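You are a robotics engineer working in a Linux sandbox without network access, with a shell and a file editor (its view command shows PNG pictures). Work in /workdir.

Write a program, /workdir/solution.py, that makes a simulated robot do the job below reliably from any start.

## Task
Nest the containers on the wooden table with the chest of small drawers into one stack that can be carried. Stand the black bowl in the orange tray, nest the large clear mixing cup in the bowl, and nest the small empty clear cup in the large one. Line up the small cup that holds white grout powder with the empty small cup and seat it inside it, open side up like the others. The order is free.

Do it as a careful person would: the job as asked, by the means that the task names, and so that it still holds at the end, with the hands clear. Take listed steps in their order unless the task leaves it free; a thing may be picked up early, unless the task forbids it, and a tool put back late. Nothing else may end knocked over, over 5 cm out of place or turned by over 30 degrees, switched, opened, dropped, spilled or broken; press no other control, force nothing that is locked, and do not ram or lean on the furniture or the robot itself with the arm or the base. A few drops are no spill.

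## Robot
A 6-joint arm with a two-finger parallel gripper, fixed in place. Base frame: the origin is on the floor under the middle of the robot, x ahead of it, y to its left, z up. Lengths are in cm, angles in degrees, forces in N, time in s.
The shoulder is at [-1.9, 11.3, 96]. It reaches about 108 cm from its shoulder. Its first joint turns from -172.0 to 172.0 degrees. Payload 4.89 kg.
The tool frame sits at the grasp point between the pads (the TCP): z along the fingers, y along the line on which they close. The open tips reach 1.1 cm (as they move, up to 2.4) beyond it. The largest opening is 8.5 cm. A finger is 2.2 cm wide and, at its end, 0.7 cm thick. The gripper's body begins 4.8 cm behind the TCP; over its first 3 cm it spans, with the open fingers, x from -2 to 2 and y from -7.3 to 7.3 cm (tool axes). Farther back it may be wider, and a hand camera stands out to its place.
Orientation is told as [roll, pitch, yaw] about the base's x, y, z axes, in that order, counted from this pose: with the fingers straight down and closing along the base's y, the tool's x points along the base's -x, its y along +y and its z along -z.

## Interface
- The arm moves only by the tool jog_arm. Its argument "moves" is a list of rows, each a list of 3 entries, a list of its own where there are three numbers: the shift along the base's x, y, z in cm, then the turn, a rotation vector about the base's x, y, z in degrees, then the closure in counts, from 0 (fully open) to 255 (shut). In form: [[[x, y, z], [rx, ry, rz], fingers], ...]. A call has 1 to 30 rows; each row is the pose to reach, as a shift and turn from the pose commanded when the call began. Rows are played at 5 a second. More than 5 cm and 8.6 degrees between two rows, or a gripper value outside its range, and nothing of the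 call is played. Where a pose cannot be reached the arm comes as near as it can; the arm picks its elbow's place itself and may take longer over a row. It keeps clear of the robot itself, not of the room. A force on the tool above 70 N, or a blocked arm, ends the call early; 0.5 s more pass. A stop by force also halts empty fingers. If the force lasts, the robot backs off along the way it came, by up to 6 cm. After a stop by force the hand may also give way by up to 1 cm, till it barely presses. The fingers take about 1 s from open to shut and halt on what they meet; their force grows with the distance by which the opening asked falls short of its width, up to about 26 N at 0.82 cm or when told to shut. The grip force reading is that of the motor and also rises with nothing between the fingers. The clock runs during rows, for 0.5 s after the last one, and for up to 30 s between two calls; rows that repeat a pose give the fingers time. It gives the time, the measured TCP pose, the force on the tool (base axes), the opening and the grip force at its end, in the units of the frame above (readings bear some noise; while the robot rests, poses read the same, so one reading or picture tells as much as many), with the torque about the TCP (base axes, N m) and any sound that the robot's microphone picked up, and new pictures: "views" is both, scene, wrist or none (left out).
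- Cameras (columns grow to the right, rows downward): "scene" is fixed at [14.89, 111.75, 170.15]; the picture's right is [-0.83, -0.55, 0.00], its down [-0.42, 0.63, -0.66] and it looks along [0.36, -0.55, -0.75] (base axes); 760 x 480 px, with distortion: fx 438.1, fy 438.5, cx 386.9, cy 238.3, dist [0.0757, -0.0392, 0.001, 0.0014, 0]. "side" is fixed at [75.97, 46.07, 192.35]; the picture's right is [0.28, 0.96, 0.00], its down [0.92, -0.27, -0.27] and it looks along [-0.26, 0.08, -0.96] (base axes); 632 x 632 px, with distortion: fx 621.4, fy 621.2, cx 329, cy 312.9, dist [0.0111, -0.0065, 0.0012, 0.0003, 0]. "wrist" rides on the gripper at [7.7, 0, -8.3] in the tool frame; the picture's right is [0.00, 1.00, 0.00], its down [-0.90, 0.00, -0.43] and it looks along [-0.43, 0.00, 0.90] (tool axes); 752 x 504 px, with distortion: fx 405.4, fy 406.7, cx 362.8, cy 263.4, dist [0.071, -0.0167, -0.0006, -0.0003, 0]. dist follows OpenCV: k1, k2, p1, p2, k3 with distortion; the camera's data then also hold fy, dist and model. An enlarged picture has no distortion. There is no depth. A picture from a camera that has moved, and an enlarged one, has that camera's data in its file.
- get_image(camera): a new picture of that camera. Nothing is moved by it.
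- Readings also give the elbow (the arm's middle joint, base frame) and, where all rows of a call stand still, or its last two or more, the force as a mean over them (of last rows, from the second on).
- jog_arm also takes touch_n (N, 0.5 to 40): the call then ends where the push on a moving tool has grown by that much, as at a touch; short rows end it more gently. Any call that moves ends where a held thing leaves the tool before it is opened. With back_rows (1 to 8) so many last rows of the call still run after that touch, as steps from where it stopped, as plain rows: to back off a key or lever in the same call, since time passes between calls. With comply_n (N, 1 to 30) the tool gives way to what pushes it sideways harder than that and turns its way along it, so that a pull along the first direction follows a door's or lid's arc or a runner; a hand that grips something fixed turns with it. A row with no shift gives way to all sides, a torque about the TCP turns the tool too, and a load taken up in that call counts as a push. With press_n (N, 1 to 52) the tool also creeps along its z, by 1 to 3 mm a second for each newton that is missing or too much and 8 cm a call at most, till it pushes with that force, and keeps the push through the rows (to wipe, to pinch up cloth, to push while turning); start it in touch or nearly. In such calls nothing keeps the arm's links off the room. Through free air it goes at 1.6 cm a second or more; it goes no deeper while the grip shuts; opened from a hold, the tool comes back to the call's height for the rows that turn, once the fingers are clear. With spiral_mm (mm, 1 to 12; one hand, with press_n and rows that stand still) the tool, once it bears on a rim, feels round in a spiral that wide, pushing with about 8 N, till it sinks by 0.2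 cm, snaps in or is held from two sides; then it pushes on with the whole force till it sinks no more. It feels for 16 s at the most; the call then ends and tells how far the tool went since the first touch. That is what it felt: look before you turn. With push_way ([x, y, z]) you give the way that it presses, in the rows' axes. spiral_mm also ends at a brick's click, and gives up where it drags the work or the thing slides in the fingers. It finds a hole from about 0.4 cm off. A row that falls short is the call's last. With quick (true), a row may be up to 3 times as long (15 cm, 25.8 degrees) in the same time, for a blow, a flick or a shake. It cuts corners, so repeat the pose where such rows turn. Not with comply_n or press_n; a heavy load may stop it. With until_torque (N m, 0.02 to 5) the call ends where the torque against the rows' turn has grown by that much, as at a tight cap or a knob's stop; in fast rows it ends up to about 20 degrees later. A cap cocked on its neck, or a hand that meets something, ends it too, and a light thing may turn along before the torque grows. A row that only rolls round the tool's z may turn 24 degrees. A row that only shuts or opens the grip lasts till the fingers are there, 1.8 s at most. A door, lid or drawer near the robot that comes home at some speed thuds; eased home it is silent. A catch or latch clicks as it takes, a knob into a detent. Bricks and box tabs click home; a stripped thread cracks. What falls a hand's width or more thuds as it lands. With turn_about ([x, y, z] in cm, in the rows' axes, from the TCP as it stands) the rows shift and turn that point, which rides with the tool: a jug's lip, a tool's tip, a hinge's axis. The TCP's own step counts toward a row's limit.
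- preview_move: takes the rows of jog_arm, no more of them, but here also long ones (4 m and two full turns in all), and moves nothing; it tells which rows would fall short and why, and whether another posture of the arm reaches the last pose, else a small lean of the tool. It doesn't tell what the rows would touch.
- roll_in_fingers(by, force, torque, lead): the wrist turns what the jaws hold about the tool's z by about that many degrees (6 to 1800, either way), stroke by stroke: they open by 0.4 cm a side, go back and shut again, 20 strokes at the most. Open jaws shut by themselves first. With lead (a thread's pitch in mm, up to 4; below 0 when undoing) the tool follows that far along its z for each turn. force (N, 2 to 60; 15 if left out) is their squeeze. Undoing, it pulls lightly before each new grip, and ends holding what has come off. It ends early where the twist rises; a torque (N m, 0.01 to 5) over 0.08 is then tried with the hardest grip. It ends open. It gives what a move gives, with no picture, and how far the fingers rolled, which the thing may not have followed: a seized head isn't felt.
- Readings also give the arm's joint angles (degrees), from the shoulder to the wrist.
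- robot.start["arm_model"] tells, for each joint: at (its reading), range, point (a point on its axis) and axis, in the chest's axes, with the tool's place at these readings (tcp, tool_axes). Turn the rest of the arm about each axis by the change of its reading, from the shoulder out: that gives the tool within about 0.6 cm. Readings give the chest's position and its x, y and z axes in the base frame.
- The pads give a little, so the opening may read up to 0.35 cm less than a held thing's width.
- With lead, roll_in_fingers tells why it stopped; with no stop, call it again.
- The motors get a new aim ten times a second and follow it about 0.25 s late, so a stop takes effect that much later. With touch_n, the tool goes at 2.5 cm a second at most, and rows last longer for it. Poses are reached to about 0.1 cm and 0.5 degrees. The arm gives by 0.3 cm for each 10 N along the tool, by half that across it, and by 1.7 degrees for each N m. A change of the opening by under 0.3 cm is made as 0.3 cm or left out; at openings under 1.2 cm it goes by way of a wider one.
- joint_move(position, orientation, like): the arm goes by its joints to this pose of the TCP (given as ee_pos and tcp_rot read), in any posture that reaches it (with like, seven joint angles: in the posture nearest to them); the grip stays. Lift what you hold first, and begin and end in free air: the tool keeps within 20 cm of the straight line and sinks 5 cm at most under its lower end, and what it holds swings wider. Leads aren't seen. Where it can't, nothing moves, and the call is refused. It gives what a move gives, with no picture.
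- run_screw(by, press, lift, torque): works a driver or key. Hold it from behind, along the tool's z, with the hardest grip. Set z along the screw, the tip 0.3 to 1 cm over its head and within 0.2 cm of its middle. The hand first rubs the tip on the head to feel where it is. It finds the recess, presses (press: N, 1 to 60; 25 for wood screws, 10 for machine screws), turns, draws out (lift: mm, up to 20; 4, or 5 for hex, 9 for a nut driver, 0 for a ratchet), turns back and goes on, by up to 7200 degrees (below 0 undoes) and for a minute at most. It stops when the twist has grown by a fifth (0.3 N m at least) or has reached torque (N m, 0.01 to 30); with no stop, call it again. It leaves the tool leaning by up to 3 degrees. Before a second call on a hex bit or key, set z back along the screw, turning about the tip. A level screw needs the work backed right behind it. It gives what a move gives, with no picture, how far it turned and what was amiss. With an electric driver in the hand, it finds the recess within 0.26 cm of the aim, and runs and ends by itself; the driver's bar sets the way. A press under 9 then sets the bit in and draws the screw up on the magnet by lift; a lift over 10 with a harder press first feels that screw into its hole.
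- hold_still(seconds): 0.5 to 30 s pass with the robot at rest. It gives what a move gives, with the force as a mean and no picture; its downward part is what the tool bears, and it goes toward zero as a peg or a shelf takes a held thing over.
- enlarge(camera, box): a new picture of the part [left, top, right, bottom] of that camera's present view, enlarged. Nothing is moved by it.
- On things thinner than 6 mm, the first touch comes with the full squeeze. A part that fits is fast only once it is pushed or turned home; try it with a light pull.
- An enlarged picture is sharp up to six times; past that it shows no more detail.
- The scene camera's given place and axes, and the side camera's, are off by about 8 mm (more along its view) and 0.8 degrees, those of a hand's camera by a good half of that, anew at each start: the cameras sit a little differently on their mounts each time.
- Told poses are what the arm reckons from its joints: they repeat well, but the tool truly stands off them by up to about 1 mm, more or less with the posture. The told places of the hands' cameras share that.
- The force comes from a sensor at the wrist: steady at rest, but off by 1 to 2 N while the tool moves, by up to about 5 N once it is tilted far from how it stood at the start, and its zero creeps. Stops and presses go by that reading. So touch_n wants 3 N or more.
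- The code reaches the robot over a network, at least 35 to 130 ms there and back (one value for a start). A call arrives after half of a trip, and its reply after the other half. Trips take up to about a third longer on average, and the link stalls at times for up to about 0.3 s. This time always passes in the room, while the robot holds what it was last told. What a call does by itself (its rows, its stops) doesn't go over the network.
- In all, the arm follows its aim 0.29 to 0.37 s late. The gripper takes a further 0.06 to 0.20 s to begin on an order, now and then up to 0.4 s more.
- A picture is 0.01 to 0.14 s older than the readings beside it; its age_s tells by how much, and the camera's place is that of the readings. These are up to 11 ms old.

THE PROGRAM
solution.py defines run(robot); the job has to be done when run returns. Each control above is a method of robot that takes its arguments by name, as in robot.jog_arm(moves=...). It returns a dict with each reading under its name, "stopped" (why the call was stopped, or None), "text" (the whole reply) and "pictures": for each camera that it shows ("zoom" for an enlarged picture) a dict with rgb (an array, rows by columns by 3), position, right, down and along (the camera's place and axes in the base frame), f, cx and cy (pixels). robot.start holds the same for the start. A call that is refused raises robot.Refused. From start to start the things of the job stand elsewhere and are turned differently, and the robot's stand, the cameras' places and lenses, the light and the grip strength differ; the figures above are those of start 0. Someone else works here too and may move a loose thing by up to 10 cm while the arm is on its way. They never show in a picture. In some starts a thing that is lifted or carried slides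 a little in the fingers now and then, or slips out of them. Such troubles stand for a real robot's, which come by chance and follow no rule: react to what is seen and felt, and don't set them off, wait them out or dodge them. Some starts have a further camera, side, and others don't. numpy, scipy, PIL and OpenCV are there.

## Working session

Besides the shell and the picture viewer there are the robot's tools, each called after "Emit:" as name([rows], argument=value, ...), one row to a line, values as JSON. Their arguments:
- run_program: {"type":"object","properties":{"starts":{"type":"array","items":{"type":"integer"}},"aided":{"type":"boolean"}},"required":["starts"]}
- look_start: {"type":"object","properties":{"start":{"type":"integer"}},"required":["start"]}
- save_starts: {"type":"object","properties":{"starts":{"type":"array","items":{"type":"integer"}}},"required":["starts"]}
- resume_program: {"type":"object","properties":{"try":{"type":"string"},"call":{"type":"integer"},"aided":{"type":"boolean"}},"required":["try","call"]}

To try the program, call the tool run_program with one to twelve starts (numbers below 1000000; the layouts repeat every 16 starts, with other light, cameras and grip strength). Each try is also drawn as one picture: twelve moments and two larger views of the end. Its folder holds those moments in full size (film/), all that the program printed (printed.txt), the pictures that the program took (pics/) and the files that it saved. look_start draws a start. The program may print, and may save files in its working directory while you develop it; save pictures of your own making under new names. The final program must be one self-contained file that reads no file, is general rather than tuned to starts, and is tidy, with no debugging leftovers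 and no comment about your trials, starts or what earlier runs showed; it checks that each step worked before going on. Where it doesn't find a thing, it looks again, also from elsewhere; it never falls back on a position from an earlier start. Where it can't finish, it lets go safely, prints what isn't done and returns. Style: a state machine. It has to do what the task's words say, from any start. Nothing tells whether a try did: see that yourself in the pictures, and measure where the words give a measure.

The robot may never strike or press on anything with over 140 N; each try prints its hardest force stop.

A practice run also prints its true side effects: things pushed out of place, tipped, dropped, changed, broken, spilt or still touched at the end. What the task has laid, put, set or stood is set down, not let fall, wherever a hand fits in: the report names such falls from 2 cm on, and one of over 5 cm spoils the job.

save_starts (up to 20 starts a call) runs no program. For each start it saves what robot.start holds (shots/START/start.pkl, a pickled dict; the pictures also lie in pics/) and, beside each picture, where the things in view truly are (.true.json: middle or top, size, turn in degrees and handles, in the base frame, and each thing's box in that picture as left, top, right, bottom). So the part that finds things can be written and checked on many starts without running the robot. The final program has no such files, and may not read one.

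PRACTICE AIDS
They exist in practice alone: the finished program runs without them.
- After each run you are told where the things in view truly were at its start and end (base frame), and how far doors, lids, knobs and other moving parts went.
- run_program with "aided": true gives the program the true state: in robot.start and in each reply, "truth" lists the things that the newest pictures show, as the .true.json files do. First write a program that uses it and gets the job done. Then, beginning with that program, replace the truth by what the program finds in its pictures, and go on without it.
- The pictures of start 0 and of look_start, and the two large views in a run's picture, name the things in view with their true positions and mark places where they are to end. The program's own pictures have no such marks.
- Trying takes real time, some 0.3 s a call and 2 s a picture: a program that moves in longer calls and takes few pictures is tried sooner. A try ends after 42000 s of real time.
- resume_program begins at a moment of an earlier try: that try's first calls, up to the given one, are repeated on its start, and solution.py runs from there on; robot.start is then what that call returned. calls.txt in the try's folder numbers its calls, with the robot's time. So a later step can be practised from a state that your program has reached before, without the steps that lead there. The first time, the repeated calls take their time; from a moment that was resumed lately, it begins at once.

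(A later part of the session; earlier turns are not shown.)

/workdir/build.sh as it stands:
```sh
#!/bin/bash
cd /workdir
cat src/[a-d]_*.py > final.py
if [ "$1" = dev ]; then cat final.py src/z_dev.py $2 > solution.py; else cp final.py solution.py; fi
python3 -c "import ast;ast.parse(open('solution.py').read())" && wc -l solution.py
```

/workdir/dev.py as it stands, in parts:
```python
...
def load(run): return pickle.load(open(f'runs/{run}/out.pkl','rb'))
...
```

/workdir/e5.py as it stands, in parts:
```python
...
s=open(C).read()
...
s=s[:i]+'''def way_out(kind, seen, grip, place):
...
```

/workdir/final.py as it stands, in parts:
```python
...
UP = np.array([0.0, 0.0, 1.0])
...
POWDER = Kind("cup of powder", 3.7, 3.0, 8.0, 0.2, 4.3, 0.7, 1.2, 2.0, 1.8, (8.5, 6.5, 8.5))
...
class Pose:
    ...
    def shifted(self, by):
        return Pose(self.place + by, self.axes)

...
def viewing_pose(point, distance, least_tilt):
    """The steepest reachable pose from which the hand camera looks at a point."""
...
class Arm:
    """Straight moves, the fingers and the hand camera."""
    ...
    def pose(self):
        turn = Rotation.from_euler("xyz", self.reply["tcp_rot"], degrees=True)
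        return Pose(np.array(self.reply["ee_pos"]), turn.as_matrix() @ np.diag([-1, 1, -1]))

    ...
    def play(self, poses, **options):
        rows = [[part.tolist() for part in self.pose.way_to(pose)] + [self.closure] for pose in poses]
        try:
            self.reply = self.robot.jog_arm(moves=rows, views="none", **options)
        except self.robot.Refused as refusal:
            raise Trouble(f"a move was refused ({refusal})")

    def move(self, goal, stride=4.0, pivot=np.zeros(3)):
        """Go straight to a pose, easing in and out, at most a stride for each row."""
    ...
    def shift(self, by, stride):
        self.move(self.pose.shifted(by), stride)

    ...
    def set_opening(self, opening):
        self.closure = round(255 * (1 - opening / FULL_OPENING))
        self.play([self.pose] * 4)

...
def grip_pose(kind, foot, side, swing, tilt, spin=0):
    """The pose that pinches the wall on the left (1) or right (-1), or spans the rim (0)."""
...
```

Emit:
run_program(starts=[1040,2081,3122,4163,5204,6245,7286,8327,9368,10409,11450,12491])

```text
start 1040: the program ran to its end; ended at 252 s after 128 calls; force stops 0; side effects: none; picture: runs/031_start1040/film.png
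truly, at the start (base frame, cm): grout bowl middle [57.7, 72.7, 91.8], turned 138.0 degrees; empty hardware tray middle [41.4, 88.3, 89.2], turned 178.0 degrees; mixing cup middle [64.4, 59.1, 93.0], turned 45.0 degrees; empty paint cup middle [70.5, 48.0, 92.0], turned 76.0 degrees; cup of grout powder middle [80.1, 43.0, 92.0], turned -45.0 degrees
truly, at the end (base frame, cm): grout bowl middle [41.4, 88.2, 92.2], turned 154.0 degrees; empty hardware tray middle [41.4, 88.3, 89.2], turned 178.0 degrees; mixing cup middle [41.2, 88.4, 93.8], turned 69.0 degrees; empty paint cup middle [41.8, 88.5, 93.2], turned 108.0 degrees; cup of grout powder middle [41.8, 88.5, 97.6], turned -7.0 degrees
truly, parts that move: old hardware drawer slides from 0 (shut) to 160 (open) mm: 0 at the start, 0 to 0 on the way, 0 at the end; tees drawer slides from 0 (shut) to 160 (open) mm: 0 at the start, 0 to 0 on the way, 0 at the end; braces drawer slides from 0 (shut) to 160 (open) mm: 0 at the start, 0 to 0 on the way, 0 at the end; red nuts drawer slides from 0 (shut) to 160 (open) mm: 0 at the start, 0 to 0 on the way, 0 at the end; brass hinges drawer slides from 0 (shut) to 160 (open) mm: 0 at the start, 0 to 0 on the way, 0 at the end; dowels drawer slides from 0 (shut) to 160 (open) mm: 0 at the start, 0 to 0 on the way, 0 at the end; crimp rings drawer slides from 0 (shut) to 160 (open) mm: 0 at the start, 0 to 0 on the way, 0 at the end; black hinges drawer slides from 0 (shut) to 160 (open) mm: 0 at the start, 0 to 0 on the way, 0 at the end
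Done: all containers are nested in one stack.

start 2081: the program ran to its end; ended at 265 s after 139 calls; force stops 0; side effects: none; picture: runs/031_start2081/film.png
truly, at the start (base frame, cm): grout bowl middle [47.7, 74.7, 91.8], turned -64.0 degrees; empty hardware tray middle [37.7, 92.1, 89.2], turned -43.0 degrees; mixing cup middle [65.3, 59.8, 93.0], turned -75.0 degrees; empty paint cup middle [72.3, 49.7, 92.0], turned -45.0 degrees; cup of grout powder middle [80.1, 42.9, 92.0], turned -45.0 degrees
truly, at the end (base frame, cm): grout bowl middle [37.7, 92.2, 92.2], turned -51.0 degrees; empty hardware tray middle [37.7, 92.1, 89.2], turned -42.0 degrees; mixing cup middle [37.8, 92.4, 93.8], turned -42.0 degrees; empty paint cup middle [38.3, 92.7, 93.2], turned 3.0 degrees; cup of grout powder middle [38.3, 92.7, 97.5], turned -3.0 degrees
truly, parts that move: old hardware drawer slides from 0 (shut) to 160 (open) mm: 0 at the start, 0 to 0 on the way, 0 at the end; tees drawer slides from 0 (shut) to 160 (open) mm: 0 at the start, 0 to 0 on the way, 0 at the end; yellow nuts drawer slides from 0 (shut) to 160 (open) mm: 0 at the start, 0 to 0 on the way, 0 at the end; braces drawer slides from 0 (shut) to 160 (open) mm: 0 at the start, 0 to 0 on the way, 0 at the end; dowels drawer slides from 0 (shut) to 160 (open) mm: 0 at the start, 0 to 0 on the way, 0 at the end; red nuts drawer slides from 0 (shut) to 160 (open) mm: 0 at the start, 0 to 0 on the way, 0 at the end; crimp rings drawer slides from 0 (shut) to 160 (open) mm: 0 at the start, 0 to 0 on the way, 0 at the end; brass hinges drawer slides from 0 (shut) to 160 (open) mm: 0 at the start, 0 to 0 on the way, 0 at the end
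grasp: the large cup has moved
Done: all containers are nested in one stack.

start 3122: the program ran to its end; ended at 250 s after 128 calls; force stops 0; side effects: none; picture: runs/031_start3122/film.png
truly, at the start (base frame, cm): grout bowl middle [56.1, 66.0, 91.8], turned -45.0 degrees; empty hardware tray middle [36.1, 85.3, 89.2], turned -110.0 degrees; mixing cup middle [64.6, 53.7, 93.0], turned -123.0 degrees; empty paint cup middle [75.9, 46.2, 92.0], turned -45.0 degrees; cup of grout powder middle [83.6, 39.4, 92.0], turned -45.0 degrees
truly, at the end (base frame, cm): grout bowl middle [36.1, 85.4, 92.2], turned -24.0 degrees; empty hardware tray middle [36.1, 85.3, 89.2], turned -110.0 degrees; mixing cup middle [35.7, 85.6, 93.8], turned -98.0 degrees; empty paint cup middle [36.3, 85.5, 93.2], turned -8.0 degrees; cup of grout powder middle [36.3, 85.5, 97.5], turned -2.0 degrees
truly, parts that move: yellow nuts drawer slides from 0 (shut) to 160 (open) mm: 0 at the start, 0 to 0 on the way, 0 at the end; old hardware drawer slides from 0 (shut) to 160 (open) mm: 0 at the start, 0 to 0 on the way, 0 at the end; elbows drawer slides from 0 (shut) to 160 (open) mm: 0 at the start, 0 to 0 on the way, 0 at the end; tees drawer slides from 0 (shut) to 160 (open) mm: 0 at the start, 0 to 0 on the way, 0 at the end; dowels drawer slides from 0 (shut) to 160 (open) mm: 0 at the start, 0 to 0 on the way, 0 at the end; braces drawer slides from 0 (shut) to 160 (open) mm: 0 at the start, 0 to 0 on the way, 0 at the end; crimp rings drawer slides from 0 (shut) to 160 (open) mm: 0 at the start, 0 to 0 on the way, 0 at the end; red nuts drawer slides from 0 (shut) to 160 (open) mm: 0 at the start, 0 to 0 on the way, 0 at the end
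Done: all containers are nested in one stack.

start 4163: the program ran to its end; ended at 248 s after 128 calls; force stops 0; side effects: none; picture: runs/031_start4163/film.png
truly, at the start (base frame, cm): grout bowl middle [49.0, 66.0, 91.8], turned -45.0 degrees; empty hardware tray middle [32.2, 84.8, 89.2], turned -110.0 degrees; mixing cup middle [61.9, 57.3, 93.0], turned 123.0 degrees; empty paint cup middle [65.6, 44.3, 92.0], turned -118.0 degrees; cup of grout powder middle [76.6, 39.4, 92.0], turned -45.0 degrees
truly, at the end (base frame, cm): grout bowl middle [32.1, 84.8, 92.2], turned -27.0 degrees; empty hardware tray middle [32.2, 84.8, 89.2], turned -110.0 degrees; mixing cup middle [32.0, 85.0, 93.8], turned 153.0 degrees; empty paint cup middle [32.7, 84.9, 93.2], turned -79.0 degrees; cup of grout powder middle [32.7, 84.9, 97.5], turned -1.0 degrees
truly, parts that move: yellow nuts drawer slides from 0 (shut) to 160 (open) mm: 0 at the start, 0 to 0 on the way, 0 at the end; old hardware drawer slides from 0 (shut) to 160 (open) mm: 0 at the start, 0 to 0 on the way, 0 at the end; tees drawer slides from 0 (shut) to 160 (open) mm: 0 at the start, 0 to 0 on the way, 0 at the end; elbows drawer slides from 0 (shut) to 160 (open) mm: 0 at the start, 0 to 0 on the way, 0 at the end; catches drawer slides from 0 (shut) to 160 (open) mm: 0 at the start, 0 to 0 on the way, 0 at the end; nickel hinges drawer slides from 0 (shut) to 160 (open) mm: 0 at the start, 0 to 0 on the way, 0 at the end; braces drawer slides from 0 (shut) to 160 (open) mm: 0 at the start, 0 to 0 on the way, 0 at the end; red nuts drawer slides from 0 (shut) to 160 (open) mm: 0 at the start, 0 to 0 on the way, 0 at the end
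Done: all containers are nested in one stack.

start 5204: the program ran to its end; ended at 276 s after 139 calls; force stops 0; side effects: none; picture: runs/031_start5204/film.png
truly, at the start (base frame, cm): grout bowl middle [63.1, 66.8, 91.8], turned -18.0 degrees; empty hardware tray middle [42.2, 83.0, 89.2], turned -130.0 degrees; mixing cup middle [70.9, 51.2, 93.0], turned -45.0 degrees; empty paint cup middle [84.6, 47.9, 92.0], turned 81.0 degrees; cup of grout powder middle [87.1, 35.9, 92.0], turned -45.0 degrees
truly, at the end (base frame, cm): grout bowl middle [42.3, 83.0, 92.2], turned 1.0 degrees; empty hardware tray middle [42.2, 83.0, 89.2], turned -130.0 degrees; mixing cup middle [42.3, 82.9, 93.8], turned -19.0 degrees; empty paint cup middle [42.9, 82.9, 93.2], turned 116.0 degrees; cup of grout powder middle [42.9, 82.9, 97.6], turned -3.0 degrees
truly, parts that move: yellow nuts drawer slides from 0 (shut) to 160 (open) mm: 0 at the start, 0 to 0 on the way, 0 at the end; old hardware drawer slides from 0 (shut) to 160 (open) mm: 0 at the start, 0 to 0 on the way, 0 at the end; elbows drawer slides from 0 (shut) to 160 (open) mm: 0 at the start, 0 to 0 on the way, 0 at the end; tees drawer slides from 0 (shut) to 160 (open) mm: 0 at the start, 0 to 0 on the way, 0 at the end; braces drawer slides from 0 (shut) to 160 (open) mm: 0 at the start, 0 to 0 on the way, 0 at the end; dowels drawer slides from 0 (shut) to 160 (open) mm: 0 at the start, 0 to 0 on the way, 0 at the end; red nuts drawer slides from 0 (shut) to 160 (open) mm: 0 at the start, 0 to 0 on the way, 0 at the end; crimp rings drawer slides from 0 (shut) to 160 (open) mm: 0 at the start, 0 to 0 on the way, 0 at the end
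grasp: the large cup has moved
Done: all containers are nested in one stack.

start 6245: the program ran to its end; ended at 278 s after 144 calls; force stops 0; side effects: none; picture: runs/031_start6245/film.png
truly, at the start (base frame, cm): grout bowl middle [58.2, 68.9, 91.8], turned -150.0 degrees; empty hardware tray middle [42.1, 79.3, 89.2], turned -128.0 degrees; mixing cup middle [75.9, 55.6, 93.0], turned -147.0 degrees; empty paint cup middle [81.0, 43.2, 92.0], turned 151.0 degrees; cup of grout powder middle [87.2, 35.9, 92.0], turned -45.0 degrees
truly, at the end (base frame, cm): grout bowl middle [42.1, 79.3, 92.2], turned -163.0 degrees; empty hardware tray middle [42.1, 79.3, 89.2], turned -128.0 degrees; mixing cup middle [42.1, 80.0, 93.8], turned -114.0 degrees; empty paint cup middle [42.7, 80.0, 93.2], turned -172.0 degrees; cup of grout powder middle [42.7, 80.0, 97.5], turned -9.0 degrees
truly, parts that move: old hardware drawer slides from 0 (shut) to 160 (open) mm: 0 at the start, 0 to 0 on the way, 0 at the end; yellow nuts drawer slides from 0 (shut) to 160 (open) mm: 0 at the start, 0 to 0 on the way, 0 at the end; tees drawer slides from 0 (shut) to 160 (open) mm: 0 at the start, 0 to 0 on the way, 0 at the end; elbows drawer slides from 0 (shut) to 160 (open) mm: 0 at the start, 0 to 0 on the way, 0 at the end; braces drawer slides from 0 (shut) to 160 (open) mm: 0 at the start, 0 to 0 on the way, 0 at the end; red nuts drawer slides from 0 (shut) to 160 (open) mm: 0 at the start, 0 to 0 on the way, 0 at the end; brass hinges drawer slides from 0 (shut) to 160 (open) mm: 0 at the start, 0 to 0 on the way, 0 at the end; dowels drawer slides from 0 (shut) to 160 (open) mm: 0 at the start, 0 to 0 on the way, 0 at the end
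carry: a move was stopped (stopped in row 6: the held thing left the tool; the commanded pose is now the measured one)
Done: all containers are nested in one stack.

start 7286: the program ran to its end; ended at 280 s after 139 calls; force stops 0; side effects: none; picture: runs/031_start7286/film.png
truly, at the start (base frame, cm): grout bowl middle [49.0, 66.0, 91.8], turned -45.0 degrees; empty hardware tray middle [32.8, 86.1, 89.2], turned 72.0 degrees; mixing cup middle [60.3, 54.7, 93.0], turned -45.0 degrees; empty paint cup middle [73.6, 51.3, 92.0], turned 15.0 degrees; cup of grout powder middle [76.6, 39.4, 92.0], turned -45.0 degrees
truly, at the end (base frame, cm): grout bowl middle [32.6, 86.2, 92.2], turned -27.0 degrees; empty hardware tray middle [32.8, 86.1, 89.2], turned 72.0 degrees; mixing cup middle [32.5, 86.1, 93.8], turned -20.0 degrees; empty paint cup middle [33.1, 86.3, 93.2], turned 49.0 degrees; cup of grout powder middle [33.1, 86.2, 97.5], turned -2.0 degrees
truly, parts that move: yellow nuts drawer slides from 0 (shut) to 160 (open) mm: 0 at the start, 0 to 0 on the way, 0 at the end; old hardware drawer slides from 0 (shut) to 160 (open) mm: 0 at the start, 0 to 0 on the way, 0 at the end; tees drawer slides from 0 (shut) to 160 (open) mm: 0 at the start, 0 to 0 on the way, 0 at the end; elbows drawer slides from 0 (shut) to 160 (open) mm: 0 at the start, 0 to 0 on the way, 0 at the end; catches drawer slides from 0 (shut) to 160 (open) mm: 0 at the start, 0 to 0 on the way, 0 at the end; nickel hinges drawer slides from 0 (shut) to 160 (open) mm: 0 at the start, 0 to 0 on the way, 0 at the end; braces drawer slides from 0 (shut) to 160 (open) mm: 0 at the start, 0 to 0 on the way, 0 at the end; dowels drawer slides from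 0 (shut) to 160 (open) mm: 0 at the start, 0 to 0 on the way, 0 at the end
grasp: the small empty cup has moved
Done: all containers are nested in one stack.

start 8327: the program ran to its end; ended at 251 s after 128 calls; force stops 0; side effects: none; picture: runs/031_start8327/film.png
truly, at the start (base frame, cm): grout bowl middle [47.1, 67.0, 91.8], turned -47.0 degrees; empty hardware tray middle [33.8, 85.7, 89.2], turned -163.0 degrees; mixing cup middle [62.8, 57.5, 93.0], turned -27.0 degrees; empty paint cup middle [68.8, 46.2, 92.0], turned -45.0 degrees; cup of grout powder middle [76.5, 39.4, 92.0], turned -45.0 degrees
truly, at the end (base frame, cm): grout bowl middle [33.7, 85.8, 92.2], turned -34.0 degrees; empty hardware tray middle [33.8, 85.7, 89.2], turned -163.0 degrees; mixing cup middle [33.6, 85.8, 93.8], turned -3.0 degrees; empty paint cup middle [34.2, 85.8, 93.2], turned -13.0 degrees; cup of grout powder middle [34.2, 85.8, 97.6], turned -3.0 degrees
truly, parts that move: yellow nuts drawer slides from 0 (shut) to 160 (open) mm: 0 at the start, 0 to 0 on the way, 0 at the end; old hardware drawer slides from 0 (shut) to 160 (open) mm: 0 at the start, 0 to 0 on the way, 0 at the end; tees drawer slides from 0 (shut) to 160 (open) mm: 0 at the start, 0 to 0 on the way, 0 at the end; elbows drawer slides from 0 (shut) to 160 (open) mm: 0 at the start, 0 to 0 on the way, 0 at the end; catches drawer slides from 0 (shut) to 160 (open) mm: 0 at the start, 0 to 0 on the way, 0 at the end; nickel hinges drawer slides from 0 (shut) to 160 (open) mm: 0 at the start, 0 to 0 on the way, 0 at the end; braces drawer slides from 0 (shut) to 160 (open) mm: 0 at the start, 0 to 0 on the way, 0 at the end; red nuts drawer slides from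 0 (shut) to 160 (open) mm: 0 at the start, 0 to 0 on the way, 0 at the end
Done: all containers are nested in one stack.

start 9368: the program ran to its end; ended at 264 s after 128 calls; force stops 0; side effects: none; picture: runs/031_start9368/film.png
truly, at the start (base frame, cm): grout bowl middle [62.6, 66.2, 91.8], turned 158.0 degrees; empty hardware tray middle [43.1, 83.4, 89.2], turned -75.0 degrees; mixing cup middle [67.4, 47.9, 93.0], turned 132.0 degrees; empty paint cup middle [79.8, 51.2, 92.0], turned -30.0 degrees; cup of grout powder middle [87.2, 35.9, 92.0], turned -45.0 degrees
truly, at the end (base frame, cm): grout bowl middle [43.0, 83.4, 92.2], turned 179.0 degrees; empty hardware tray middle [43.1, 83.3, 89.2], turned -75.0 degrees; mixing cup middle [43.5, 83.4, 93.8], turned 163.0 degrees; empty paint cup middle [44.0, 83.6, 93.2], turned -5.0 degrees; cup of grout powder middle [44.0, 83.6, 97.5], turned -3.0 degrees
truly, parts that move: yellow nuts drawer slides from 0 (shut) to 160 (open) mm: 0 at the start, 0 to 0 on the way, 0 at the end; old hardware drawer slides from 0 (shut) to 160 (open) mm: 0 at the start, 0 to 0 on the way, 0 at the end; elbows drawer slides from 0 (shut) to 160 (open) mm: 0 at the start, 0 to 0 on the way, 0 at the end; tees drawer slides from 0 (shut) to 160 (open) mm: 0 at the start, 0 to 0 on the way, 0 at the end; dowels drawer slides from 0 (shut) to 160 (open) mm: 0 at the start, 0 to 0 on the way, 0 at the end; braces drawer slides from 0 (shut) to 160 (open) mm: 0 at the start, 0 to 0 on the way, 0 at the end; crimp rings drawer slides from 0 (shut) to 160 (open) mm: 0 at the start, 0 to 0 on the way, 0 at the end; red nuts drawer slides from 0 (shut) to 160 (open) mm: 0 at the start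, 0 to 0 on the way, 0 at the end
Done: all containers are nested in one stack.

start 10409: the program ran to its end; ended at 250 s after 128 calls; force stops 0; side effects: none; picture: runs/031_start10409/film.png
truly, at the start (base frame, cm): grout bowl middle [50.4, 69.8, 91.8], turned 36.0 degrees; empty hardware tray middle [31.5, 87.0, 89.2], turned -91.0 degrees; mixing cup middle [57.3, 53.8, 93.0], turned -24.0 degrees; empty paint cup middle [66.0, 44.6, 92.0], turned -164.0 degrees; cup of grout powder middle [76.5, 39.4, 92.0], turned -45.0 degrees
truly, at the end (base frame, cm): grout bowl middle [31.6, 87.0, 92.2], turned 54.0 degrees; empty hardware tray middle [31.5, 87.0, 89.2], turned -91.0 degrees; mixing cup middle [31.6, 87.1, 93.8], turned 1.0 degrees; empty paint cup middle [32.2, 87.4, 93.2], turned -128.0 degrees; cup of grout powder middle [32.2, 87.4, 97.5], turned -1.0 degrees
truly, parts that move: yellow nuts drawer slides from 0 (shut) to 160 (open) mm: 0 at the start, 0 to 0 on the way, 0 at the end; old hardware drawer slides from 0 (shut) to 160 (open) mm: 0 at the start, 0 to 0 on the way, 0 at the end; tees drawer slides from 0 (shut) to 160 (open) mm: 0 at the start, 0 to 0 on the way, 0 at the end; elbows drawer slides from 0 (shut) to 160 (open) mm: 0 at the start, 0 to 0 on the way, 0 at the end; catches drawer slides from 0 (shut) to 160 (open) mm: 0 at the start, 0 to 0 on the way, 0 at the end; nickel hinges drawer slides from 0 (shut) to 160 (open) mm: 0 at the start, 0 to 0 on the way, 0 at the end; dowels drawer slides from 0 (shut) to 160 (open) mm: 0 at the start, 0 to 0 on the way, 0 at the end; braces drawer slides from 0 (shut) to 160 (open) mm: 0 at the start, 0 to 0 on the way, 0 at the end
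Done: all containers are nested in one stack.

start 11450: the program ran to its end; ended at 249 s after 128 calls; force stops 0; side effects: none; picture: runs/031_start11450/film.png
truly, at the start (base frame, cm): grout bowl middle [52.4, 64.4, 91.8], turned 93.0 degrees; empty hardware tray middle [34.1, 81.7, 89.2], turned -114.0 degrees; mixing cup middle [60.3, 47.6, 93.0], turned -45.0 degrees; empty paint cup middle [70.9, 41.7, 92.0], turned -23.0 degrees; cup of grout powder middle [76.6, 32.3, 92.0], turned -45.0 degrees
truly, at the end (base frame, cm): grout bowl middle [34.0, 81.8, 92.2], turned 112.0 degrees; empty hardware tray middle [34.1, 81.7, 89.2], turned -114.0 degrees; mixing cup middle [33.9, 81.9, 93.8], turned -17.0 degrees; empty paint cup middle [34.6, 82.1, 93.2], turned 11.0 degrees; cup of grout powder middle [34.6, 82.1, 97.6], turned 1.0 degrees
truly, parts that move: yellow nuts drawer slides from 0 (shut) to 160 (open) mm: 0 at the start, 0 to 0 on the way, 0 at the end; elbows drawer slides from 0 (shut) to 160 (open) mm: 0 at the start, 0 to 0 on the way, 0 at the end; old hardware drawer slides from 0 (shut) to 160 (open) mm: 0 at the start, 0 to 0 on the way, 0 at the end; red nuts drawer slides from 0 (shut) to 160 (open) mm: 0 at the start, 0 to 0 on the way, 0 at the end; tees drawer slides from 0 (shut) to 160 (open) mm: 0 at the start, 0 to 0 on the way, 0 at the end; nickel hinges drawer slides from 0 (shut) to 160 (open) mm: 0 at the start, 0 to 0 on the way, 0 at the end; braces drawer slides from 0 (shut) to 160 (open) mm: 0 at the start, 0 to 0 on the way, 0 at the end; catches drawer slides from 0 (shut) to 160 (open) mm: 0 at the start, 0 to 0 on the way, 0 at the end
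Done: all containers are nested in one stack.

start 12491: the program ran to its end; ended at 275 s after 148 calls; force stops 0; side effects: none; picture: runs/031_start12491/film.png
truly, at the start (base frame, cm): grout bowl middle [49.0, 66.0, 91.8], turned -45.0 degrees; empty hardware tray middle [38.8, 82.5, 89.2], turned 161.0 degrees; mixing cup middle [60.3, 54.7, 93.0], turned -45.0 degrees; empty paint cup middle [72.9, 51.0, 92.0], turned 70.0 degrees; cup of grout powder middle [76.5, 39.4, 92.0], turned -45.0 degrees
truly, at the end (base frame, cm): grout bowl middle [38.9, 82.6, 92.2], turned -31.0 degrees; empty hardware tray middle [38.8, 82.5, 89.2], turned 161.0 degrees; mixing cup middle [38.6, 82.7, 93.8], turned 30.0 degrees; empty paint cup middle [39.2, 82.8, 93.2], turned 97.0 degrees; cup of grout powder middle [39.1, 82.8, 97.5], turned -6.0 degrees
truly, parts that move: old hardware drawer slides from 0 (shut) to 160 (open) mm: 0 at the start, 0 to 0 on the way, 0 at the end; yellow nuts drawer slides from 0 (shut) to 160 (open) mm: 0 at the start, 0 to 0 on the way, 0 at the end; tees drawer slides from 0 (shut) to 160 (open) mm: 0 at the start, 0 to 0 on the way, 0 at the end; catches drawer slides from 0 (shut) to 160 (open) mm: 0 at the start, 0 to 0 on the way, 0 at the end; elbows drawer slides from 0 (shut) to 160 (open) mm: 0 at the start, 0 to 0 on the way, 0 at the end; nickel hinges drawer slides from 0 (shut) to 160 (open) mm: 0 at the start, 0 to 0 on the way, 0 at the end; braces drawer slides from 0 (shut) to 160 (open) mm: 0 at the start, 0 to 0 on the way, 0 at the end; red nuts drawer slides from 0 (shut) to 160 (open) mm: 0 at the start, 0 to 0 on the way, 0 at the end
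carry: a move was stopped (stopped in row 10: the held thing left the tool; the commanded pose is now the measured one)
Done: all containers are nested in one stack.
```

```bash
cd /workdir && ls runs/031_start1040 runs/031_start1040/film && cat runs/031_start12491/printed.txt | head; python3 - <<'EOF'
import glob,cv2,numpy as np,json
ims=[]
for d in sorted(glob.glob('runs/031_start*'),key=lambda s:int(s.split('start')[1])):
    f=sorted(glob.glob(d+'/pics/*wrist*.png'))[-2]
    im=cv2.imread(f)[20:420,170:570].copy(); cv2.putText(im,d.split('_')[1],(5,20),0,.6,(0,255,255),2); ims.append(cv2.resize(im,(330,330)))
cv2.imwrite('/tmp/ends.png',np.vstack([np.hstack(ims[i:i+4]) for i in (0,4,8)]))
f=sorted(glob.glob('shots/0/pics/*wrist*.true.json')+glob.glob('shots/0/pics/*scene*.true.json'))[0]
j=json.load(open(f)); print(type(j), j.keys() if isinstance(j,dict) else len(j))
for t in (j['things'] if isinstance(j,dict) else j):
    if 'drawer' not in t['name']: print({k:v for k,v in t.items() if k!='box'})
if isinstance(j,dict): print({k:v for k,v in j.items() if k!='things'})
EOF
```

```text
runs/031_start1040:
calls.txt
film
film.png
pics
printed.txt
solution.py

runs/031_start1040/film:
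00_0s.png
01_19s.png
02_49s.png
03_66s.png
04_85s.png
05_97s.png
06_117s.png
07_133s.png
08_156s.png
09_186s.png
10_211s.png
11_252s.png
carry: a move was stopped (stopped in row 10: the held thing left the tool; the commanded pose is now the measured one)
Done: all containers are nested in one stack.
<class 'dict'> dict_keys(['time_s', 'things'])
{'name': 'grout bowl', 'centre': [57.7, 72.7, 91.8], 'size': [15.0, 14.6, 7.6], 'yaw': 138.0, 'tilt': 0, 'foot_top_z': [88.0, 95.6]}
{'name': 'empty hardware tray', 'centre': [41.4, 88.2, 89.2], 'size': [16.0, 13.0, 2.5], 'yaw': 178.0, 'tilt': 0, 'foot_top_z': [88.0, 90.5]}
{'name': 'mixing cup', 'centre': [64.4, 59.0, 93.0], 'size': [10.0, 9.8, 10.0], 'yaw': 45.0, 'tilt': 0, 'foot_top_z': [88.0, 98.0]}
{'name': 'empty paint cup', 'centre': [70.5, 48.0, 92.0], 'size': [7.4, 7.2, 8.0], 'yaw': 76.0, 'tilt': 0, 'foot_top_z': [88.0, 96.0]}
{'name': 'cup of grout powder', 'centre': [80.1, 42.9, 92.0], 'size': [7.4, 7.2, 8.0], 'yaw': -45.0, 'tilt': 0, 'foot_top_z': [88.0, 96.0]}
{'time_s': 0.0}
```

View /tmp/ends.png

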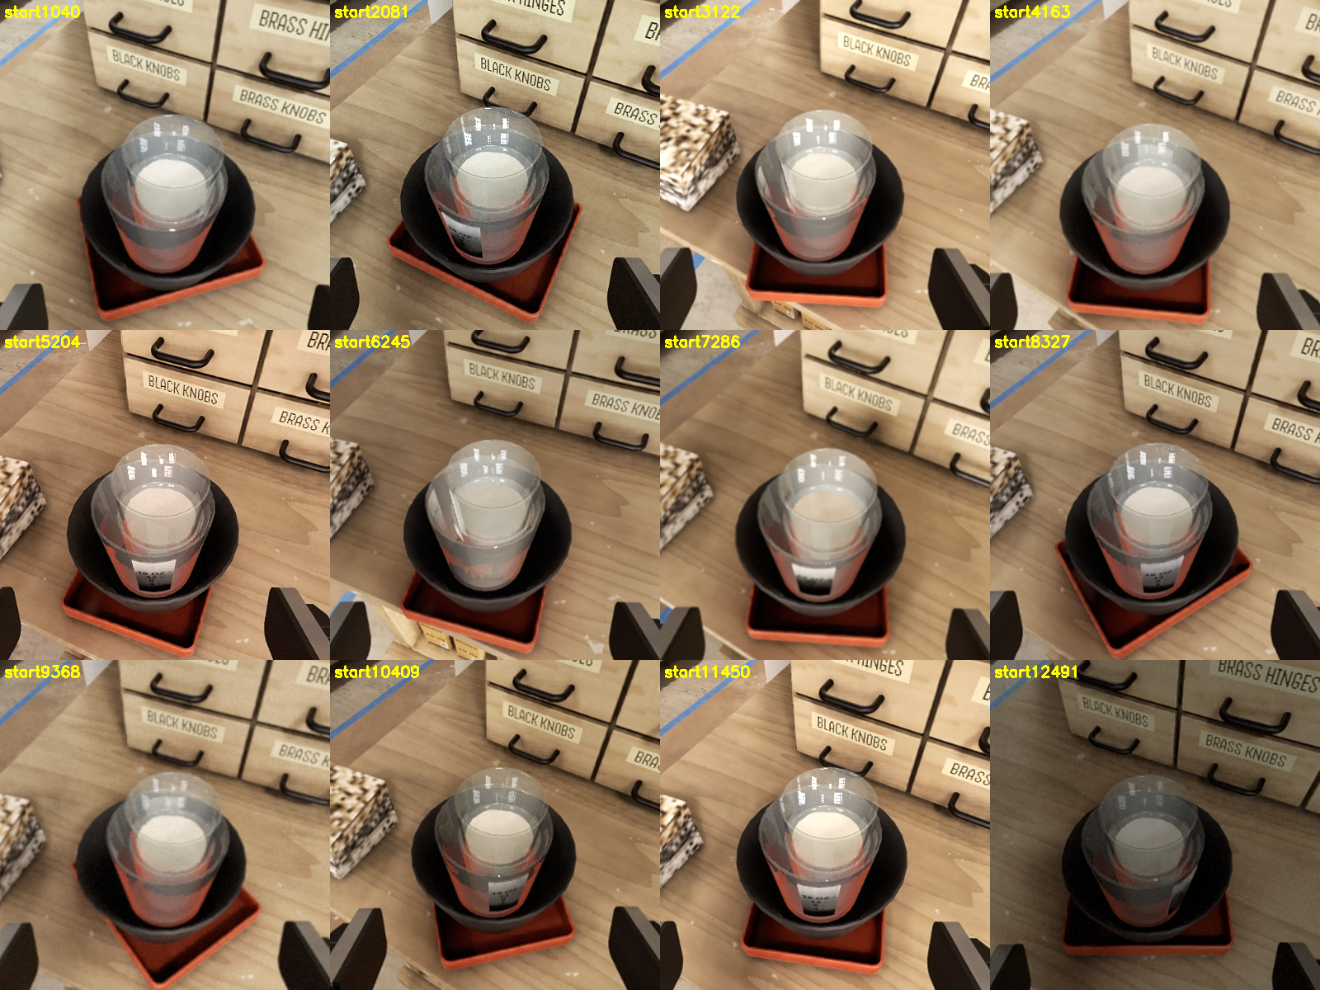

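```bash
cd /workdir && cp solution.py final_v1.py && tail -3 runs/031_start1040/calls.txt && python3 - <<'EOF'
import cv2
im=cv2.imread('runs/031_start1040/film.png'); print(im.shape)
cv2.imwrite('/tmp/g.png',cv2.resize(im[600:1000,640:1280],None,fx=2,fy=2,interpolation=cv2.INTER_CUBIC))
EOF
cat final.py > solution.py && cat >> solution.py <<'EOF'

def run(robot):
    arm=Arm(robot)
    def show(tag):
        r=robot.get_image(camera='wrist'); tr=r['truth']; tr=tr['things'] if isinstance(tr,dict) else tr
        d={t['name']:t for t in tr}
        print(tag,'tcp',arm.reply['ee_pos'],'F',arm.reply['contact_force'],[(n,d[n]['foot_top_z'],d[n]['tilt']) for n in ('empty paint cup','cup of grout powder') if n in d])
        return d
    arm.move(viewing_pose(np.array([41.8,88.5,97.]),24,32))
    d=show('before'); c=np.array(d['cup of grout powder']['centre']); foot=c-4*UP
    g=grip_pose(POWDER,foot,0,3,30).shifted(0.5*UP)
    arm.move(g.shifted(5*UP)); arm.move(g,1.0); arm.set_opening(6.0); show('held')
    for f in (4,8,12):
        arm.play([arm.pose.shifted(-0.1*(i+1)*UP) for i in range(12)],touch_n=f); show('press %d'%f)
    arm.set_opening(8.5); arm.shift(6*UP,1.0); show('after')
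EOF
```

```text
126 247.2 s jog_arm
127 247.3 s get_image
128 251.7 s jog_arm
(1000, 1280, 3)
```

View /tmp/g.png

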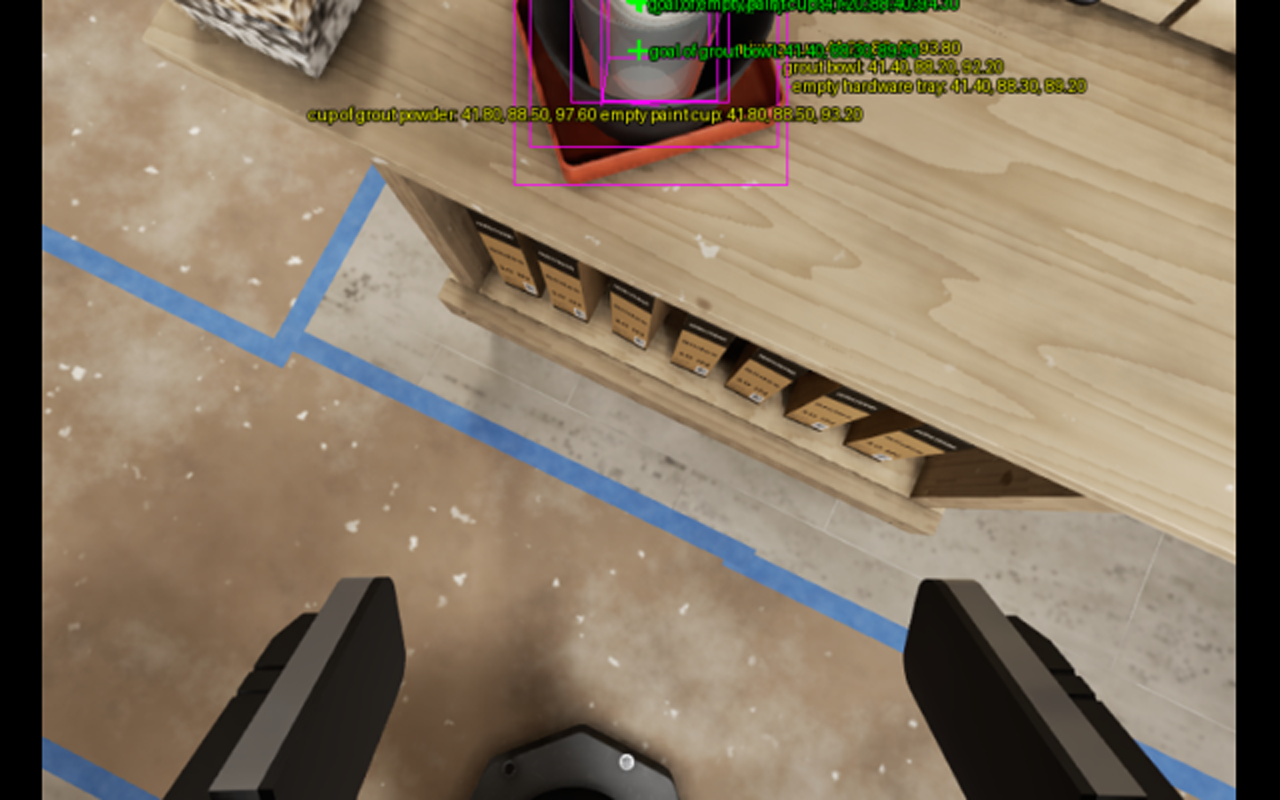

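Emit:
resume_program(try="031_start1040", call=128, aided=true)

```text
start 1040: the program ran to its end; ended at 274 s after 15 calls; force stops 0; side effects: none; picture: runs/032_start1040/film.png
truly, at the start (base frame, cm): grout bowl middle [57.7, 72.7, 91.8], turned 138.0 degrees; empty hardware tray middle [41.4, 88.3, 89.2], turned 178.0 degrees; mixing cup middle [64.4, 59.1, 93.0], turned 45.0 degrees; empty paint cup middle [70.5, 48.0, 92.0], turned 76.0 degrees; cup of grout powder middle [80.1, 43.0, 92.0], turned -45.0 degrees
truly, at the end (base frame, cm): grout bowl middle [41.4, 88.2, 92.2], turned 154.0 degrees; empty hardware tray middle [41.4, 88.3, 89.2], turned 178.0 degrees; mixing cup middle [41.2, 88.4, 93.8], turned 69.0 degrees; empty paint cup middle [41.8, 88.5, 93.2], turned 108.0 degrees; cup of grout powder middle [41.8, 88.5, 97.6], turned -7.0 degrees; braces drawer middle [64.5, 103.5, 108.4], slid to 0.0 (shut 0.0, open 16.0); brass hinges drawer middle [64.5, 103.5, 99.9], slid to 0.0 (shut 0.0, open 16.0); red nuts drawer middle [64.5, 103.5, 116.9], slid to 0.0 (shut 0.0, open 16.0); dowels drawer middle [52.5, 115.5, 108.4], slid to 0.0 (shut 0.0, open 16.0); black hinges drawer middle [52.5, 115.5, 99.9], slid to 0.0 (shut 0.0, open 16.0); worktop sample middle [18.9, 102.4, 93.0], turned -37.0 degrees; crimp rings drawer middle [52.5, 115.5, 116.9], slid to 0.0 (shut 0.0, open 16.0); worktop sample middle [18.9, 102.4, 91.0], turned -41.0 degrees; brass knobs drawer middle [64.5, 103.5, 91.4], slid to 0.0 (shut 0.0, open 16.0); worktop sample middle [18.9, 102.4, 89.0], turned -45.0 degrees; black knobs drawer middle [52.5, 115.5, 91.4], slid to 0.0 (shut 0.0, open 16.0)
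truly, parts that move: old hardware drawer slides from 0 (shut) to 160 (open) mm: 0 at the start, 0 to 0 on the way, 0 at the end; tees drawer slides from 0 (shut) to 160 (open) mm: 0 at the start, 0 to 0 on the way, 0 at the end; braces drawer slides from 0 (shut) to 160 (open) mm: 0 at the start, 0 to 0 on the way, 0 at the end; red nuts drawer slides from 0 (shut) to 160 (open) mm: 0 at the start, 0 to 0 on the way, 0 at the end; brass hinges drawer slides from 0 (shut) to 160 (open) mm: 0 at the start, 0 to 0 on the way, 0 at the end; dowels drawer slides from 0 (shut) to 160 (open) mm: 0 at the start, 0 to 0 on the way, 0 at the end; crimp rings drawer slides from 0 (shut) to 160 (open) mm: 0 at the start, 0 to 0 on the way, 0 at the end; black hinges drawer slides from 0 (shut) to 160 (open) mm: 0 at the start, 0 to 0 on the way, 0 at the end
before tcp [40.24, 83.86, 109.76] F [0.1, -0.8, -1.3] [('empty paint cup', [89.2, 97.2], 0), ('cup of grout powder', [93.6, 101.6], 0)]
held tcp [41.79, 88.41, 101.33] F [0.0, -0.5, -0.4] [('empty paint cup', [89.2, 97.2], 0), ('cup of grout powder', [93.6, 101.6], 0)]
press 4 tcp [41.78, 88.39, 101.32] F [0.2, -0.1, 0.1] [('empty paint cup', [89.2, 97.2], 0), ('cup of grout powder', [93.6, 101.6], 0)]
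press 8 tcp [41.77, 88.38, 101.32] F [0.3, -0.2, 0.4] [('empty paint cup', [89.2, 97.2], 0), ('cup of grout powder', [93.6, 101.6], 0)]
press 12 tcp [41.77, 88.41, 101.31] F [0.3, -0.2, 1.1] [('empty paint cup', [89.2, 97.2], 0), ('cup of grout powder', [93.6, 101.6], 0)]
after tcp [41.79, 88.43, 107.23] F [0.5, -0.6, -2.1] [('empty paint cup', [89.2, 97.2], 0), ('cup of grout powder', [93.6, 101.6], 0)]
```

```bash
cd /workdir && ./build.sh && md5sum solution.py final_v1.py
```

```text
1275 solution.py
67a8d069f2df5846aa473d95ac93a095  solution.py
67a8d069f2df5846aa473d95ac93a095  final_v1.py
```

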